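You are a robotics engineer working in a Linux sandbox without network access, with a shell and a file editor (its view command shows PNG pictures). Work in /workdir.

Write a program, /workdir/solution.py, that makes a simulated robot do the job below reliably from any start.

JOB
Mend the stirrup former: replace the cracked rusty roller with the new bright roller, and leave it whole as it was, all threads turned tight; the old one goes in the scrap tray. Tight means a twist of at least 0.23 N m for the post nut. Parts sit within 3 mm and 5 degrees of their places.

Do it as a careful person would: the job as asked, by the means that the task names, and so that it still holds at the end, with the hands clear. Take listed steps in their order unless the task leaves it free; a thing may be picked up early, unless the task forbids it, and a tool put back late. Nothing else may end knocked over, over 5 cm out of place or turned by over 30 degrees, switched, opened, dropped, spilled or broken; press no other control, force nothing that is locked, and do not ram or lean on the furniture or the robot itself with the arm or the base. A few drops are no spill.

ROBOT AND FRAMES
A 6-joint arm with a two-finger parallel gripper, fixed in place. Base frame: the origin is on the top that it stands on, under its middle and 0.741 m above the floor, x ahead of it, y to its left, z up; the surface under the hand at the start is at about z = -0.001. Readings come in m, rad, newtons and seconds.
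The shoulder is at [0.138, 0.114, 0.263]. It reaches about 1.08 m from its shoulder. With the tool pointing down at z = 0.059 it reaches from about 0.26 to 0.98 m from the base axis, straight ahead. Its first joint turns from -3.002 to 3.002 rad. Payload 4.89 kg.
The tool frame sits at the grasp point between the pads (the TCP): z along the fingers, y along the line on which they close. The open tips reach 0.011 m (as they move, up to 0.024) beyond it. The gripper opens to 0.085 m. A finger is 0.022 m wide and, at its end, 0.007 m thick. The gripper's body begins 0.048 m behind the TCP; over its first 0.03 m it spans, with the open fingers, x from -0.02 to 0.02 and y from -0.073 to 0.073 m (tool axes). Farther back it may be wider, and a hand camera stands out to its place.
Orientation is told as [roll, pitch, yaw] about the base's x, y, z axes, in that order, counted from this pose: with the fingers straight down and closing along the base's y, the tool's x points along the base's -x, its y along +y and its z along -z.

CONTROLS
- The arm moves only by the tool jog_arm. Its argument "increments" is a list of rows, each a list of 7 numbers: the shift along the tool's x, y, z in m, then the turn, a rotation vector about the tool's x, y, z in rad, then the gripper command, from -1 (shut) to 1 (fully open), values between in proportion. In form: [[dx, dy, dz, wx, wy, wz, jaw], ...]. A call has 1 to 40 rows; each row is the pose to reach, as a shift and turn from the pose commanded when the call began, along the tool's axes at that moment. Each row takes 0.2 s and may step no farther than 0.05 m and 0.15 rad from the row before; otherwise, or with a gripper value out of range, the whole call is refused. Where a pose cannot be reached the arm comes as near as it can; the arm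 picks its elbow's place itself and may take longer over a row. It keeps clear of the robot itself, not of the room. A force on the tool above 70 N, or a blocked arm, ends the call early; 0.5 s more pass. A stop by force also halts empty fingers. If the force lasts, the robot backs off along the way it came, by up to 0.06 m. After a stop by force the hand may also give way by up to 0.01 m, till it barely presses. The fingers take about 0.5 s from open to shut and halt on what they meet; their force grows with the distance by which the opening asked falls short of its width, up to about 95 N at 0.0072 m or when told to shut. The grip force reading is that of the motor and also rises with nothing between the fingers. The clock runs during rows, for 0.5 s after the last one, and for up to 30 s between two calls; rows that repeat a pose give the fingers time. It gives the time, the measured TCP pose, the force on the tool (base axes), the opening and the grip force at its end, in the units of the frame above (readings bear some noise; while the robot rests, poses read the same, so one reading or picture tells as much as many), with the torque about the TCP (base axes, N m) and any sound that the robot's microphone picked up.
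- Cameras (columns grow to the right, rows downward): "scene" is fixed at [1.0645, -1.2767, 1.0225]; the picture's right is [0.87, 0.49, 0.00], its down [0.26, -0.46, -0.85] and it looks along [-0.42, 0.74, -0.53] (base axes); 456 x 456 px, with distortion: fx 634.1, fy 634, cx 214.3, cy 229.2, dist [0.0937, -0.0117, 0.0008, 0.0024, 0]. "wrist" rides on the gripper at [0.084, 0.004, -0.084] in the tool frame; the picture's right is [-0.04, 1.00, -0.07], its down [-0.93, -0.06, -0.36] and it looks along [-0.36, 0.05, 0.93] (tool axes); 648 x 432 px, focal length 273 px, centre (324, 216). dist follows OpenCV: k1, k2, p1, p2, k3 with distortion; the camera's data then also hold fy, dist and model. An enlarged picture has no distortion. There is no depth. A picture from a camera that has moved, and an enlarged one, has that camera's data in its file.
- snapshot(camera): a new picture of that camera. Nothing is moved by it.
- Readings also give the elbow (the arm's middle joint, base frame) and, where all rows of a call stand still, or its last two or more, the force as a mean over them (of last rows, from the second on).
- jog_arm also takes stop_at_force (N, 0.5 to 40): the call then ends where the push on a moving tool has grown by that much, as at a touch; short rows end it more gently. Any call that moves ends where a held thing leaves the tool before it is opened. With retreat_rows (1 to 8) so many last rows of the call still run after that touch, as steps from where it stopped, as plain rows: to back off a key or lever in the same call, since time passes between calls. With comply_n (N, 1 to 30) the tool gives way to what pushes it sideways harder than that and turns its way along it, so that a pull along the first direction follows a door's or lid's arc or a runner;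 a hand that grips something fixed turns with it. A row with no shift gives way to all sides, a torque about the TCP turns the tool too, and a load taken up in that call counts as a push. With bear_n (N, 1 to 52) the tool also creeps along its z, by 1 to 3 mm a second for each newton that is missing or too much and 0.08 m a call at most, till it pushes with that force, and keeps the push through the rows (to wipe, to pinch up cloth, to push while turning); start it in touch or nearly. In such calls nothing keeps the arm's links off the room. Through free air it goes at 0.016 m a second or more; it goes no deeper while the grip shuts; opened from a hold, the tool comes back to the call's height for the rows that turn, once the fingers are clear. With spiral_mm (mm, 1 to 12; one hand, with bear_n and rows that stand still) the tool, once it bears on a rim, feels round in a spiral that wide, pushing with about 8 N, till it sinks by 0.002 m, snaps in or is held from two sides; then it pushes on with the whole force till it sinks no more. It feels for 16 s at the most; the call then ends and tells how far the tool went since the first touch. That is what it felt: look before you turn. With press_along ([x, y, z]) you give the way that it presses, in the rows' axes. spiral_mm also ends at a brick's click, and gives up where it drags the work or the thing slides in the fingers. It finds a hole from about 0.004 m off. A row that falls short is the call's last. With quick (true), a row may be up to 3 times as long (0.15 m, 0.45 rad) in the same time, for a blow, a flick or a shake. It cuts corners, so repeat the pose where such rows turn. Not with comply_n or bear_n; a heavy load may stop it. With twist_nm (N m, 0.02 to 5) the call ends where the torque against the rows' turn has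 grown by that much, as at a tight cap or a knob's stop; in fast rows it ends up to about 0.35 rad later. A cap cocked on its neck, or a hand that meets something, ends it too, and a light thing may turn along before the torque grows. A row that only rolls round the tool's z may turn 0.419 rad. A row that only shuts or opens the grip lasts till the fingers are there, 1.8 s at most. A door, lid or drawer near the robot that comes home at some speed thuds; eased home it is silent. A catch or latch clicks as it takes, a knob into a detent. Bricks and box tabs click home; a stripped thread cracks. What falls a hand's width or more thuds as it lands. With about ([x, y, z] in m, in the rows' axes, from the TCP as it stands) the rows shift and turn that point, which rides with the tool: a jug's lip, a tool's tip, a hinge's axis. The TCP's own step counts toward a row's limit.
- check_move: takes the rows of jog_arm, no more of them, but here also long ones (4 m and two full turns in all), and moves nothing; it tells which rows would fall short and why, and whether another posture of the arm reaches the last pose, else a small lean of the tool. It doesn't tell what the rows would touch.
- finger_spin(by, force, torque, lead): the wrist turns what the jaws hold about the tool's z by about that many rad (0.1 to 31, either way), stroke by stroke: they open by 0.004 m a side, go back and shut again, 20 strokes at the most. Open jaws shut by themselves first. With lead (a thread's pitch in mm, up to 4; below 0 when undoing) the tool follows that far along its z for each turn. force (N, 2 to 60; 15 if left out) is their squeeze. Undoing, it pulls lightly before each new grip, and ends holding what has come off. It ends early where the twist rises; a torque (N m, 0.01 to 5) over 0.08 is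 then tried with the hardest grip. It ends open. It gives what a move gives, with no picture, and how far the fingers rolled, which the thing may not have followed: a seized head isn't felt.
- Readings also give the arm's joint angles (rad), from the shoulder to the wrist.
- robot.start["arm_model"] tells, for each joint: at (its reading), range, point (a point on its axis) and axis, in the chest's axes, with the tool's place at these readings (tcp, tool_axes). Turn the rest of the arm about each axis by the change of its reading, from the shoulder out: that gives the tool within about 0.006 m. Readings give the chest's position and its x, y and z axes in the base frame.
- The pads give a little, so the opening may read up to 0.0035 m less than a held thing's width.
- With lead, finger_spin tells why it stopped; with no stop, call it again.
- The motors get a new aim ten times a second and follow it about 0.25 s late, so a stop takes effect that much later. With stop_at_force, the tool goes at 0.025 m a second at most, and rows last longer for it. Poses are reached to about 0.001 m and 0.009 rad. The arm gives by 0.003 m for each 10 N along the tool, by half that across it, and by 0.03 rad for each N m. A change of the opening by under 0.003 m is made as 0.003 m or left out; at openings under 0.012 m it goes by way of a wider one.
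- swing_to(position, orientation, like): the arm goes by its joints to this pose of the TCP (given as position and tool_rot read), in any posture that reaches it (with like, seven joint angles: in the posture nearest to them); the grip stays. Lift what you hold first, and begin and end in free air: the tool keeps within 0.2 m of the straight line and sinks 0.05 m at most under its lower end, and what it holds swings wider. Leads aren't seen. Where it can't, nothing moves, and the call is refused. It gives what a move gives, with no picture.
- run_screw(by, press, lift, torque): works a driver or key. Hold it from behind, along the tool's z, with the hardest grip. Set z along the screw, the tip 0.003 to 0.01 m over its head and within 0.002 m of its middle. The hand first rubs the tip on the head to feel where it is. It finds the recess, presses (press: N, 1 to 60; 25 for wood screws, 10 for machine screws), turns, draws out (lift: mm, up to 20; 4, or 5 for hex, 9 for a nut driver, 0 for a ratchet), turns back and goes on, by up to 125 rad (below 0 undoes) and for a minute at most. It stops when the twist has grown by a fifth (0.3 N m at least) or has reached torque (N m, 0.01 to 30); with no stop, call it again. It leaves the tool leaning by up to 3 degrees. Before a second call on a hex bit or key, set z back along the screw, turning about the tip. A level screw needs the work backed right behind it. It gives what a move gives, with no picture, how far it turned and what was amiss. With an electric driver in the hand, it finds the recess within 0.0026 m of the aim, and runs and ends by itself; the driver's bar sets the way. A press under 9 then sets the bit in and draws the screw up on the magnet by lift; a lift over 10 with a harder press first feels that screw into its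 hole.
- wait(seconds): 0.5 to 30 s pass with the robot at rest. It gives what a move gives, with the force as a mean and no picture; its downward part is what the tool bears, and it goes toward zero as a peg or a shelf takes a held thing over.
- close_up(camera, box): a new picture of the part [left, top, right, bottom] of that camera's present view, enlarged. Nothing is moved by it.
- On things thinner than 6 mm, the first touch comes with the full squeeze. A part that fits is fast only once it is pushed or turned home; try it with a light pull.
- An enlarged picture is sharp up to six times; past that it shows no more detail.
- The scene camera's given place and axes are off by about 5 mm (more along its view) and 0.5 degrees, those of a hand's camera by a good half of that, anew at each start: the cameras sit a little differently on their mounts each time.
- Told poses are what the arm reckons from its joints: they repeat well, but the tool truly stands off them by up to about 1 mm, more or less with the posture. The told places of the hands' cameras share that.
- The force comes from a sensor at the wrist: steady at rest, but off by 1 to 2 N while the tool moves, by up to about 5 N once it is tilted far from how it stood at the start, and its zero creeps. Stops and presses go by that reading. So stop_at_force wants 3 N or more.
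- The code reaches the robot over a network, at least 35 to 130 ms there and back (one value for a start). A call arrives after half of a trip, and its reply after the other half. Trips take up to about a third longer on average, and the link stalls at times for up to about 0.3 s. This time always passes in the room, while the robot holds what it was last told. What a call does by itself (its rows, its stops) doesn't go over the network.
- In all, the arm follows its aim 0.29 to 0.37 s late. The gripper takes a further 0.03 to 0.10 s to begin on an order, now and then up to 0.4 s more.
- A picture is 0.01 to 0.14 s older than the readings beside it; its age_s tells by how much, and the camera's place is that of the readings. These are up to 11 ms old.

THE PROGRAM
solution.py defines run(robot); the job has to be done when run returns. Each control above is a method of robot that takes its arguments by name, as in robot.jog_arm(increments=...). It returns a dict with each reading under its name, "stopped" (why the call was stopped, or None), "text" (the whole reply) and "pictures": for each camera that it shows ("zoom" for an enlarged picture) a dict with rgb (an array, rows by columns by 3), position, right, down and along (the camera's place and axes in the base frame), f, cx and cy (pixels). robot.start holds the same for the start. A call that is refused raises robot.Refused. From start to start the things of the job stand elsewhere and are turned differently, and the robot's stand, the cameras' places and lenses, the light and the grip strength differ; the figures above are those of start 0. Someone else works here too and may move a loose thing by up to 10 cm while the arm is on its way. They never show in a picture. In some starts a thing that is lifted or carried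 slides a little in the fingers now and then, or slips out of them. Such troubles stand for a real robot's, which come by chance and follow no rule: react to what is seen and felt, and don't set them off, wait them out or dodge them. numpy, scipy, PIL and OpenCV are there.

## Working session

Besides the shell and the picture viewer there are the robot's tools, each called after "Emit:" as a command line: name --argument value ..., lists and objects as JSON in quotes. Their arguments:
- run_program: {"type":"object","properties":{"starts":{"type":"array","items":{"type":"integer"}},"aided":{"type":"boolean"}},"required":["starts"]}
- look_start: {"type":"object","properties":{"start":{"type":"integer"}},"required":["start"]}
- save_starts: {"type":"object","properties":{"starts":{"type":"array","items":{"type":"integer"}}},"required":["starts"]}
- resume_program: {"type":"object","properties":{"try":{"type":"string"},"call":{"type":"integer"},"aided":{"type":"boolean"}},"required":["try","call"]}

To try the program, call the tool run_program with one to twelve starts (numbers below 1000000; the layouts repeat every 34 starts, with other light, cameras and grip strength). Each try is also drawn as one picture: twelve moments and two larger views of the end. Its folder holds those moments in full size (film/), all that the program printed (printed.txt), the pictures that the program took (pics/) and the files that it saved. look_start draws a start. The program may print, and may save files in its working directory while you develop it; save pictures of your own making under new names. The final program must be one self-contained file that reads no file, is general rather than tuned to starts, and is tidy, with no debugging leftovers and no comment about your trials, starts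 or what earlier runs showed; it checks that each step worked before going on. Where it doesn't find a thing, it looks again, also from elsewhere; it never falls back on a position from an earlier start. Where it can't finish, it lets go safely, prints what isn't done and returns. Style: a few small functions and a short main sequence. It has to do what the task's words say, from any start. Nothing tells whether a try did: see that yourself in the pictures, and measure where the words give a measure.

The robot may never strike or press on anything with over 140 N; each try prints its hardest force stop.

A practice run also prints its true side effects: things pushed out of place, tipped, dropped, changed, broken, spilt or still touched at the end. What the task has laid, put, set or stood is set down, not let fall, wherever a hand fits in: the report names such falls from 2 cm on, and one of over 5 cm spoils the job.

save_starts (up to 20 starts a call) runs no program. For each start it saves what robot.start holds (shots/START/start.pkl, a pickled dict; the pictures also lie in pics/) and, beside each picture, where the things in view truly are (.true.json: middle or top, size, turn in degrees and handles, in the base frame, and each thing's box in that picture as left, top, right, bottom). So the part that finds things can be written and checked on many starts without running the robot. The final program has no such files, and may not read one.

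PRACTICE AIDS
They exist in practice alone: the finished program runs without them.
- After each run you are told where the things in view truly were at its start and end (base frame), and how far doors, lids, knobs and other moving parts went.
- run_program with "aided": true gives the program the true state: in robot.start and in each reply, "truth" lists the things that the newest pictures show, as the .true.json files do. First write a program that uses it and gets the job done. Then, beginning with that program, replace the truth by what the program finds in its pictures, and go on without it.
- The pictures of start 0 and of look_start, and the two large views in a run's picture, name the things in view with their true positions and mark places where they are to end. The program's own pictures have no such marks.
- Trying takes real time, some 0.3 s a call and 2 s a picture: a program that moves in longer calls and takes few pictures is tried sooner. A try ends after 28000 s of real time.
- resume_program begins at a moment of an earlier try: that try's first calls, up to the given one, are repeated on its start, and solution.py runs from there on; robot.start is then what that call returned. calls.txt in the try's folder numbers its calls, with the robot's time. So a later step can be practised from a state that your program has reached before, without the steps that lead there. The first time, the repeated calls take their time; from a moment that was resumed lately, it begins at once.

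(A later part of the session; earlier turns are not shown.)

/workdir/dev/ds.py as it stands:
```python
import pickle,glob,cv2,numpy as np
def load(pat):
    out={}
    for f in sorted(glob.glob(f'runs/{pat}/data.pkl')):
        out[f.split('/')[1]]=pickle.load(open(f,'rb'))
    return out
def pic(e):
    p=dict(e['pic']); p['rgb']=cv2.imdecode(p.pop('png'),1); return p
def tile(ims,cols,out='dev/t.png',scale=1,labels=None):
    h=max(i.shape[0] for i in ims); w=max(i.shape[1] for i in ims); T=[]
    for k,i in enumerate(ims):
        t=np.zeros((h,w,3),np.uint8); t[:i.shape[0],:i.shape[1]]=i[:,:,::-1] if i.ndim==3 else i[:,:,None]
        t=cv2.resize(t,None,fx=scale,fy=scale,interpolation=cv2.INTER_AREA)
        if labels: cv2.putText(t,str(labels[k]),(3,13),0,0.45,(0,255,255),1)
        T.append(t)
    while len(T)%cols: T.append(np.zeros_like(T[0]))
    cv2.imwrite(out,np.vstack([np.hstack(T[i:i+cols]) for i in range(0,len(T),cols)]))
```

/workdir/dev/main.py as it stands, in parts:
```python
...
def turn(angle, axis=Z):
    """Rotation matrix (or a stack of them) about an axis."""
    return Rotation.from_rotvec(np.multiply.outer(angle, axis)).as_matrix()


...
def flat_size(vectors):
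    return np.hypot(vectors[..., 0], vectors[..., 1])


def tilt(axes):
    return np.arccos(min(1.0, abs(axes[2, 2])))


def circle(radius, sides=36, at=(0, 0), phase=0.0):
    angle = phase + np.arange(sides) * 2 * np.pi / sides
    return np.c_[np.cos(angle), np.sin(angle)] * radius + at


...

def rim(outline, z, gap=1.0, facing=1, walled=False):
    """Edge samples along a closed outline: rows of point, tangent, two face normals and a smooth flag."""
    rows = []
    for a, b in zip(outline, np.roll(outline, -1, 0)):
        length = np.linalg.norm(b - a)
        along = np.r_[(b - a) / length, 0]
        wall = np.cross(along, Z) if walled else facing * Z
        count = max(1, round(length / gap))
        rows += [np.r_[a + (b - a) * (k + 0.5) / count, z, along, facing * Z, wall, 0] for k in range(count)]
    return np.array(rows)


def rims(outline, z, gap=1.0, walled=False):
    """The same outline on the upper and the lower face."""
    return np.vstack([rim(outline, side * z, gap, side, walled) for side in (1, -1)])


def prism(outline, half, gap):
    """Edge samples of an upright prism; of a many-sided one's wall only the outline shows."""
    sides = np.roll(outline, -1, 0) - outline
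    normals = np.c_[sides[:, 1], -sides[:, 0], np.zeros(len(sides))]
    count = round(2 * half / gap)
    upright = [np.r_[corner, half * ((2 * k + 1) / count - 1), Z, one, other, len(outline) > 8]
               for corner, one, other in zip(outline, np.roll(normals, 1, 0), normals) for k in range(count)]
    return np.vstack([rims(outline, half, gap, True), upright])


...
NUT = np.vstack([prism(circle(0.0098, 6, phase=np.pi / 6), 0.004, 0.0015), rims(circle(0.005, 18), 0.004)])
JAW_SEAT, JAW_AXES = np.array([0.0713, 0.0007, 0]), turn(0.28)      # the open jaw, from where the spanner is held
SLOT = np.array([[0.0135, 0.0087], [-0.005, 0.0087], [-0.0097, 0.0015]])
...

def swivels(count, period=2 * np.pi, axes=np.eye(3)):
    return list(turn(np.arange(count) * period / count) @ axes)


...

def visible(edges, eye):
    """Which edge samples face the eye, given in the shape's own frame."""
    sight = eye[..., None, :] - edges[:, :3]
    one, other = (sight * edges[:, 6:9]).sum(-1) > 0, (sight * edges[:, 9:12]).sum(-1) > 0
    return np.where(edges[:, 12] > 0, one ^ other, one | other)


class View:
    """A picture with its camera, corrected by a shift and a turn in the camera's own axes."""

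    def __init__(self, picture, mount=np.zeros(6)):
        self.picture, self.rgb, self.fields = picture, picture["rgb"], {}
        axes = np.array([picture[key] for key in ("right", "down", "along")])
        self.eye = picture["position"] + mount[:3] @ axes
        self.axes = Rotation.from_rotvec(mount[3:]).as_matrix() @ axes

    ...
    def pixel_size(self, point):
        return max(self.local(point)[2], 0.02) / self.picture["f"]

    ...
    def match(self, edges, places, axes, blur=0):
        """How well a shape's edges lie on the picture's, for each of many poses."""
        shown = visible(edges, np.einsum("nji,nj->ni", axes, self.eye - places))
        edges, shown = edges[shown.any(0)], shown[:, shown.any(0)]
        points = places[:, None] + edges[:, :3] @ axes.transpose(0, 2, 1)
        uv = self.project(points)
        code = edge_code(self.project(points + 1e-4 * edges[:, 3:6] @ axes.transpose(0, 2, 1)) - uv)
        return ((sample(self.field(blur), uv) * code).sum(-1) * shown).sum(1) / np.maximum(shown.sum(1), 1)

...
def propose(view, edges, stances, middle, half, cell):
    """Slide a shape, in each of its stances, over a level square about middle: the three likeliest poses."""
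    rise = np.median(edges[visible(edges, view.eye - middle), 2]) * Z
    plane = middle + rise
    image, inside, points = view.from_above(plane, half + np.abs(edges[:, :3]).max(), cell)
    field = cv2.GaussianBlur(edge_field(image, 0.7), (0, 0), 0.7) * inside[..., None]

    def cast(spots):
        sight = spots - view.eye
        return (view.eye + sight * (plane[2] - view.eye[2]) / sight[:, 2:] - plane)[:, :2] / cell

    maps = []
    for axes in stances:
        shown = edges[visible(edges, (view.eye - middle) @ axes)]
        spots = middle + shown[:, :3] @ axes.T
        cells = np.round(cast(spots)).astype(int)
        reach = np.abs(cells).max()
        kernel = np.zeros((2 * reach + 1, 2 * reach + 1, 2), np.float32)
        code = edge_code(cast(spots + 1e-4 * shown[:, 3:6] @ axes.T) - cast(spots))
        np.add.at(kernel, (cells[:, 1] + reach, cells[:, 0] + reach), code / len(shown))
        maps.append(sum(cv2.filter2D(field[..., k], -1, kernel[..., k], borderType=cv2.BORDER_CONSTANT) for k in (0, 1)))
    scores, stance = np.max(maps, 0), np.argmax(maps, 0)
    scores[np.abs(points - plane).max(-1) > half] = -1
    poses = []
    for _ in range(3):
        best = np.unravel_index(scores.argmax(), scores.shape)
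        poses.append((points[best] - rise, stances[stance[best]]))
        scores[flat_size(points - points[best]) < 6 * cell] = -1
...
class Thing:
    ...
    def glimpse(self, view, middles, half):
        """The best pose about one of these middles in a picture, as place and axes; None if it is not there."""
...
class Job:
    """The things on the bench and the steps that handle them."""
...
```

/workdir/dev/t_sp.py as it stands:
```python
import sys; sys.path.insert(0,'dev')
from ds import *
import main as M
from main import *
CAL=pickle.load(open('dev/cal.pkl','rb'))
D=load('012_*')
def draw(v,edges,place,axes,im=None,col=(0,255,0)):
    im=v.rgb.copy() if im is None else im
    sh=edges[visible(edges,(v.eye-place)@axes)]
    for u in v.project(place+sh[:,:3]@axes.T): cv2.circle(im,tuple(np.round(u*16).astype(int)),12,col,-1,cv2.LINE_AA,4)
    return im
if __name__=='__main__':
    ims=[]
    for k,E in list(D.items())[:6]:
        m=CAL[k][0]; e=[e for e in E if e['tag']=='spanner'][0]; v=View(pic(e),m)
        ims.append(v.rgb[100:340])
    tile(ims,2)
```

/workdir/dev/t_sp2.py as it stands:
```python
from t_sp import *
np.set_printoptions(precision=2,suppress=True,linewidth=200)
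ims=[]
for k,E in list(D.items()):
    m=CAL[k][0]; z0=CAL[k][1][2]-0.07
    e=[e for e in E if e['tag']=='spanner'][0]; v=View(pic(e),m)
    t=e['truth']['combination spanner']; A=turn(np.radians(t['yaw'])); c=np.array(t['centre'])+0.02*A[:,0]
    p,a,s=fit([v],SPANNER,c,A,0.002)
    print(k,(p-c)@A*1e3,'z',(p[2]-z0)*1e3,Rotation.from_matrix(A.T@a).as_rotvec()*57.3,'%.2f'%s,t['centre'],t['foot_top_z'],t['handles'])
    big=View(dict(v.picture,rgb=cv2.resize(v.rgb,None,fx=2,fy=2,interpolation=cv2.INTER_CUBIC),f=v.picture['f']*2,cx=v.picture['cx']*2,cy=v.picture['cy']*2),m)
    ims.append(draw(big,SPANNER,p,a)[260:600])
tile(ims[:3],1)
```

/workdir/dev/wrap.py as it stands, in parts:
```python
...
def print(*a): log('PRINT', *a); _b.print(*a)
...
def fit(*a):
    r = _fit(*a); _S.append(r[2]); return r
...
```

View /workdir/dev/t.png

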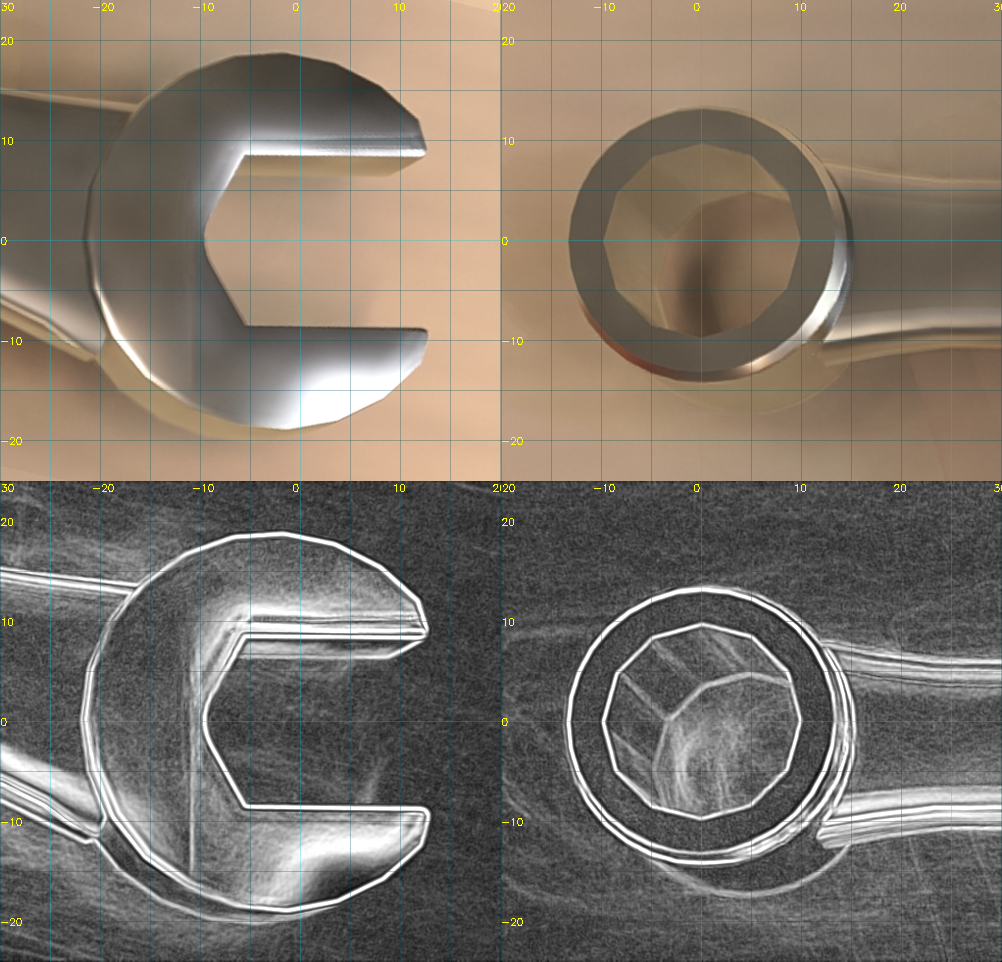

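```bash
cd /workdir && cp dev/main.py dev/main_v1.py && python3 - <<'E'
import re
s=open('dev/main.py').read()
a=s.index('JAW_SEAT, JAW_AXES'); b=s.index('def swivels')
s=s[:a]+'''JAW_SEAT, JAW_AXES = np.array([0.0713, 0, 0]), turn(np.pi / 12)     # the open jaw, from where the spanner is held
PRONG = np.vstack([[[-0.0097, 0.0008], [-0.0055, 0.0086], [0.0126, 0.0087], [0.0118, 0.012]],
                   circle(0.0188, 20, (-0.0025, 0))[3:10]])
SHANK = np.array([[-0.1, 0.008], [-0.02, 0.0086], [0.03, 0.0096], [0.05, 0.012]])
JAW = rims(mirrored(PRONG) @ JAW_AXES[:2, :2].T + JAW_SEAT[:2], 0.0032, 0.003)
SPANNER = np.vstack([JAW, rims(mirrored(SHANK), 0, 0.012),
                     *[rims(circle(radius, 20, (-0.1131, 0)), 0.005) for radius in (0.0133, 0.0097)]])


'''+s[b:]
s=s.replace('''def rim(outline, z,''','''def mirrored(half):
    return np.vstack([half, half[::-1] * [1, -1]])


def rim(outline, z,''')
s=s.replace('''    normals = np.c_[sides[:, 1], -sides[:, 0], np.zeros(len(sides))]
''','''    normals = np.c_[sides[:, 1], -sides[:, 0], np.zeros(len(sides))] / flat_size(sides)[:, None]
''')
a=s.index('def visible('); b=s.index('class View')
s=s[:a]+'''def exposure(edges, eye):
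    """How squarely each edge sample faces the eye (given in the shape's own frame), from 0 to 1."""
    sight = eye / np.linalg.norm(eye, axis=-1, keepdims=True)
    one, other = sight @ edges[:, 6:9].T, sight @ edges[:, 9:12].T
    return np.where(edges[:, 12] > 0, one * other < 0, np.clip(1.5 * np.maximum(one, other), 0, 1))


'''+s[b:]
s=s.replace('''shown = visible(edges, np.einsum("nji,nj->ni", axes, self.eye - places))''','''shown = exposure(edges, np.einsum("nji,nj->ni", axes, self.eye - places))''')
s=s.replace('''edges[visible(edges, view.eye - middle), 2]''','''edges[exposure(edges, view.eye - middle) > 0, 2]''')
s=s.replace('''        shown = edges[visible(edges, (view.eye - middle) @ axes)]
''','''        weights = exposure(edges, (view.eye - middle) @ axes)
        shown, weights = edges[weights > 0], weights[weights > 0, None] / weights.sum()
''')
s=s.replace("code / len(shown))","code * weights)")
open('dev/main.py','w').write(s)
E
sed -i 's/edges\[visible(edges,(v.eye-place)@axes)\]/edges[exposure(edges,(v.eye-place)@axes)>0]/' dev/t_sp.py
python3 dev/t_sp2.py | cut -c1-100
cat > dev/replay.py <<'E'
"""Replay the glimpses of logged runs: python3 dev/replay.py PATTERN [thing]"""
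import sys,time; sys.path.insert(0,'dev')
from ds import *
import main as M
from main import *
np.set_printoptions(precision=2,suppress=True,linewidth=200)
NAMES = {'nut':'post nut','collar':'brass collar','rusty roller':'cracked rusty roller','bright roller':'bright roller','scrap tray':'scrap tray','spanner':'combination spanner'}
class R:
    start=pickle.load(open('shots/0/start.pkl','rb'))
job=Job(R); TH={t.name:t for t in vars(job).values() if isinstance(t,Thing)}
def true(e,name):
    t=e['truth'][NAMES[name]]
    return np.array(t['centre'])+(0.02*turn(np.radians(t['yaw']))[:,0] if name=='spanner' else 0),t
if __name__=='__main__':
  S=[]; f0=M.fit
  def f(*a):
    r=f0(*a); S.append(r); return r
  M.fit=f
  for k,E in load(sys.argv[1]).items():
    for e in E:
        if 'thing' not in e or (len(sys.argv)>2 and e['thing']!=sys.argv[2]): continue
        th=TH[e['thing']]; S.clear(); v=View(pic(e),e['mount']); r=th.glimpse(v,e['middles'],e['half']); c,t=true(e,th.name)
        S.sort(key=lambda r:-r[2])
        print(k,e['tag'].rjust(3),th.name.ljust(13),e['half'],'in' if np.abs(c-e['middles'][0])[:2].max()<e['half'] else '--',' | '.join('%.2f d%3.0f z%3.0f t%2.0f'%(s,flat_size(p-c)*1e3,(p-c)[2]*1e3,np.degrees(tilt(a))) for p,a,s in S[:3]))
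E
python3 dev/replay.py 014_start8 spanner
```

```text
012_start12 [-0.17 -0.02  1.7 ] z 20.700334866072556 [ 0.54 -1.81 -0.6 ] 0.49 [0.674, -0.212, 0.016]
012_start13 [-1.35 -0.03  1.16] z 20.15660612687955 [-0.52 -2.13 -1.22] 0.48 [0.686, -0.193, 0.017] 
012_start16 [-1.71 -0.06  1.15] z 20.146691337366093 [ 0.59 -2.19 -0.52] 0.53 [0.605, -0.202, 0.013]
012_start22 [-1.04  0.02  1.76] z 20.764892678365463 [-0.27 -2.07 -1.16] 0.50 [0.379, -0.648, 0.017]
012_start23 [-1.49 -0.03  2.43] z 21.429360724685623 [-0.34 -2.12 -1.05] 0.48 [0.268, -0.305, 0.011]
012_start28 [-1.67 -0.14  0.71] z 19.713126352037992 [-0.92 -1.91 -0.87] 0.47 [0.087, 0.35, 0.01] [0
012_start31 [-0.86  0.02  1.64] z 20.635652747278918 [ 0.32 -2.09 -1.18] 0.50 [0.729, -0.148, 0.012]
012_start42 [-1.01 -0.99  1.71] z 20.707669874781796 [-0.85 -2.26 -1.22] 0.50 [0.587, -0.234, 0.016]
012_start5 [-0.5   0.61  0.26] z 19.258314678608773 [-1.09 -1.12 -0.33] 0.54 [0.228, -0.293, 0.013] 
012_start76 [-1.5  -0.35  1.29] z 20.286663344946092 [-0.59 -2.23 -1.21] 0.52 [0.587, -0.234, 0.016]
014_start8  63 spanner       0.1 -- 0.41 d172 z 52 t19 | 0.35 d142 z 59 t17 | 0.26 d158 z-12 t14
014_start8  65 spanner       0.025 -- 0.28 d181 z 57 t14 | 0.18 d152 z 77 t 1 | 0.17 d213 z 79 t12
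014_start8  67 spanner       0.1 -- 0.30 d264 z -6 t 7 | 0.29 d278 z  5 t16 | 0.25 d230 z 22 t 7
014_start8  69 spanner       0.025 -- 0.30 d242 z 75 t 6 | 0.25 d259 z 64 t 1 | 0.21 d281 z 38 t 2
014_start8  75 spanner       0.1 -- 0.32 d160 z-13 t11 | 0.27 d198 z 17 t14 | 0.25 d192 z  6 t12
014_start8  77 spanner       0.025 -- 0.27 d174 z  2 t10 | 0.25 d170 z-35 t 7 | 0.24 d158 z-41 t12
014_start8  79 spanner       0.1 in 0.34 d  3 z 12 t 7 | 0.25 d 45 z -4 t12 | 0.25 d 33 z-12 t11
014_start8  81 spanner       0.025 -- 0.29 d 59 z-78 t13 | 0.28 d  8 z-61 t10 | 0.26 d 29 z-73 t 8
014_start8  87 spanner       0.1 -- 0.31 d238 z 27 t16 | 0.30 d284 z 23 t11 | 0.27 d220 z  8 t 5
014_start8  89 spanner       0.1 -- 0.21 d308 z 19 t14 | 0.16 d289 z 31 t11 | 0.15 d460 z -5 t 9
014_start8  91 spanner       0.1 -- 0.20 d 96 z 20 t20 | 0.20 d145 z 11 t17 | 0.15 d118 z -3 t 9
014_start8  93 spanner       0.1 -- 0.33 d373 z  1 t16 | 0.29 d332 z  5 t15 | 0.28 d246 z 16 t 7
014_start8  95 spanner       0.025 -- 0.34 d379 z 23 t 5 | 0.28 d373 z 22 t 5 | 0.26 d381 z -4 t13
014_start8 101 spanner       0.1 -- 0.26 d215 z 11 t15 | 0.21 d202 z -9 t14 | 0.18 d185 z  6 t17
014_start8 103 spanner       0.1 -- 0.21 d574 z 10 t13 | 0.19 d523 z 28 t 4 | 0.18 d555 z  9 t24
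014_start8 105 spanner       0.1 -- 0.24 d373 z -2 t 5 | 0.21 d323 z 14 t14 | 0.18 d387 z 22 t 7
014_start8 107 spanner       0.1 -- 0.24 d486 z-22 t17 | 0.23 d480 z -5 t11 | 0.19 d530 z  5 t18
014_start8 109 spanner       0.025 -- 0.23 d467 z-36 t13 | 0.23 d459 z-36 t14 | 0.19 d473 z-56 t 7
014_start8 111 spanner       0.1 -- 0.29 d396 z 12 t12 | 0.26 d426 z 28 t 7 | 0.23 d407 z  5 t17
014_start8 113 spanner       0.1 -- 0.30 d346 z  8 t18 | 0.30 d334 z -4 t16 | 0.29 d366 z  1 t10
014_start8 116 spanner       0.025 -- 0.22 d369 z 25 t12 | 0.19 d343 z -5 t10 | 0.18 d359 z -3 t 7
014_start8 119 spanner       0.1 -- 0.35 d140 z 56 t17 | 0.35 d170 z 32 t13 | 0.26 d159 z-14 t19
014_start8 121 spanner       0.025 -- 0.27 d174 z  5 t 6 | 0.27 d158 z-39 t13 | 0.21 d186 z  6 t 9
014_start8 127 spanner       0.1 -- 0.31 d276 z -1 t12 | 0.30 d264 z -5 t10 | 0.25 d222 z -6 t10
014_start8 129 spanner       0.025 -- 0.26 d234 z 67 t 7 | 0.24 d279 z 29 t 2 | 0.19 d257 z 36 t 4
014_start8 135 spanner       0.1 -- 0.33 d155 z-40 t13 | 0.29 d177 z-26 t10 | 0.25 d192 z  8 t13
014_start8 137 spanner       0.025 -- 0.27 d167 z-37 t14 | 0.27 d158 z-48 t 9 | 0.25 d175 z-22 t10
014_start8 139 spanner       0.1 in 0.35 d  2 z  9 t 4 | 0.26 d 42 z -0 t 5 | 0.25 d 30 z -8 t 6
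014_start8 141 spanner       0.025 -- 0.52 d  3 z 10 t 5 | 0.29 d 36 z-31 t15 | 0.29 d 63 z-84 t11
014_start8 147 spanner       0.1 -- 0.31 d238 z 27 t17 | 0.30 d283 z 27 t10 | 0.27 d221 z  5 t 8
014_start8 149 spanner       0.1 -- 0.23 d264 z 10 t 9 | 0.20 d303 z  2 t17 | 0.17 d467 z-14 t 8
014_start8 151 spanner       0.1 -- 0.21 d132 z-14 t12 | 0.20 d 90 z -5 t22 | 0.16 d113 z-33 t14
014_start8 153 spanner       0.1 -- 0.33 d372 z  8 t27 | 0.30 d245 z 13 t 8 | 0.30 d271 z 17 t 9
014_start8 155 spanner       0.025 -- 0.31 d380 z  7 t10 | 0.26 d384 z-14 t 8 | 0.21 d372 z-43 t 8
014_start8 157 spanner       0.1 -- 0.26 d214 z 14 t16 | 0.24 d221 z-31 t28 | 0.21 d194 z-24 t38
014_start8 159 spanner       0.1 -- 0.19 d574 z -4 t 8 | 0.19 d520 z 23 t11 | 0.18 d553 z 13 t27
014_start8 161 spanner       0.1 -- 0.25 d370 z 17 t15 | 0.19 d388 z  5 t19 | 0.18 d379 z-14 t10
014_start8 163 spanner       0.1 -- 0.24 d479 z -9 t11 | 0.22 d558 z -0 t13 | 0.19 d528 z 10 t 8
014_start8 165 spanner       0.025 -- 0.24 d461 z-22 t15 | 0.23 d471 z-11 t 2 | 0.19 d475 z-43 t 7
014_start8 167 spanner       0.1 -- 0.30 d319 z 10 t 9 | 0.28 d389 z-11 t 1 | 0.25 d425 z 15 t 6
014_start8 169 spanner       0.1 -- 0.33 d405 z 25 t 9 | 0.31 d334 z -6 t20 | 0.29 d346 z  8 t16
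014_start8 183 spanner       0.1 -- 0.41 d172 z 51 t18 | 0.30 d139 z 42 t13 | 0.26 d159 z-15 t18
014_start8 185 spanner       0.025 -- 0.28 d169 z  1 t15 | 0.26 d156 z-35 t14 | 0.23 d179 z-16 t 2
014_start8 191 spanner       0.1 -- 0.30 d271 z  6 t22 | 0.30 d273 z -6 t19 | 0.24 d224 z  1 t14
014_start8 193 spanner       0.025 -- 0.31 d241 z 88 t 2 | 0.26 d257 z 81 t 6 | 0.22 d282 z 34 t 9
014_start8 199 spanner       0.1 -- 0.28 d168 z -6 t 8 | 0.28 d179 z-10 t10 | 0.25 d191 z  4 t11
014_start8 201 spanner       0.025 -- 0.28 d162 z-24 t15 | 0.28 d168 z-30 t 8 | 0.22 d163 z-75 t 5
014_start8 203 spanner       0.1 in 0.35 d  1 z  8 t 4 | 0.26 d 43 z  2 t14 | 0.24 d 33 z-11 t10
014_start8 205 spanner       0.025 -- 0.51 d  1 z  5 t 3 | 0.29 d 43 z-50 t 9 | 0.25 d 65 z-81 t11
014_start8 211 spanner       0.025 in 0.42 d  3 z  8 t 4 | 0.35 d 38 z-37 t 5 | 0.17 d 20 z-18 t 2
014_start8 217 spanner       0.025 in 0.41 d  3 z  9 t 5 | 0.32 d 18 z 11 t 6 | 0.29 d 21 z-17 t 3
014_start8 231 spanner       0.025 in 0.44 d  1 z  6 t 4 | 0.31 d 21 z  5 t 5 | 0.28 d 25 z-23 t 4
014_start8 250 spanner       0.008 in 0.41 d  1 z  1 t 0 | 0.06 d220 z-46 t 9 | 0.06 d220 z-46 t 9
014_start8 257 spanner       0.025 in 0.40 d  3 z  6 t 3 | 0.28 d 36 z -1 t 3 | 0.27 d 22 z-10 t 0
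014_start8 274 spanner       0.025 in 0.39 d  2 z  6 t 4 | 0.30 d 38 z -1 t 3 | 0.16 d 24 z -8 t 3
014_start8 280 spanner       0.025 in 0.38 d  1 z  4 t 5 | 0.29 d 36 z  1 t 4 | 0.28 d 22 z-17 t 2
014_start8 300 spanner       0.008 in 0.43 d  0 z  1 t 1 | 0.05 d217 z-41 t 9 | 0.05 d217 z-41 t 9
014_start8 307 spanner       0.008 in 0.44 d  1 z  2 t 1 | 0.07 d212 z-40 t10 | 0.07 d212 z-40 t10
014_start8 314 spanner       0.008 in 0.44 d  0 z  2 t 1 | 0.07 d203 z-32 t20 | 0.07 d203 z-32 t20
014_start8 321 spanner       0.008 in 0.37 d  3 z -6 t 3 | 0.05 d213 z-40 t 7 | 0.05 d213 z-40 t 7
014_start8 328 spanner       0.008 in 0.44 d  0 z  1 t 1 | 0.07 d214 z-38 t13 | 0.07 d214 z-38 t13
```

```bash
cd /workdir && cat > dev/t_sp4.py <<'E'
from replay import *
from t_sp import draw
E={e['tag']:e for e in load('014_start8')['014_start8']}
ims=[]
for tag in sys.argv[1:]:
    e=E[tag]; v=View(pic(e),e['mount']); th=TH[e['thing']]; c,t=true(e,th.name)
    r=th.glimpse(v,e['middles'],e['half'])
    A=turn(np.radians(t['yaw']-1))@turn(np.radians(-2),Y)
    p,a,s=fit([v],th.edges,c,A,0.001)
    print(tag,(p-c)*1e3,np.degrees(tilt(a)),s,v.pixel_size(c))
    im=draw(v,th.edges,p,a)
    if r: im=draw(v,th.edges,*r,im,(255,0,0))
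    ims.append(im)
tile(ims,2)
E
python3 dev/t_sp4.py 203 205 211 231
```

```text
203 [-1.63 -0.21 13.64] 8.139354944087566 0.36156211339407424 0.0009857539485389234
205 [ 1.07 -2.55 12.51] 4.114879530223575 0.5004879902493179 0.00064917619885117
211 [-0.1  -2.72  8.38] 4.00544884714265 0.4514600028987888 0.0006710224236039718
231 [-0.65 -0.87  6.04] 4.086199894340503 0.438858230937677 0.000741690370982659
```

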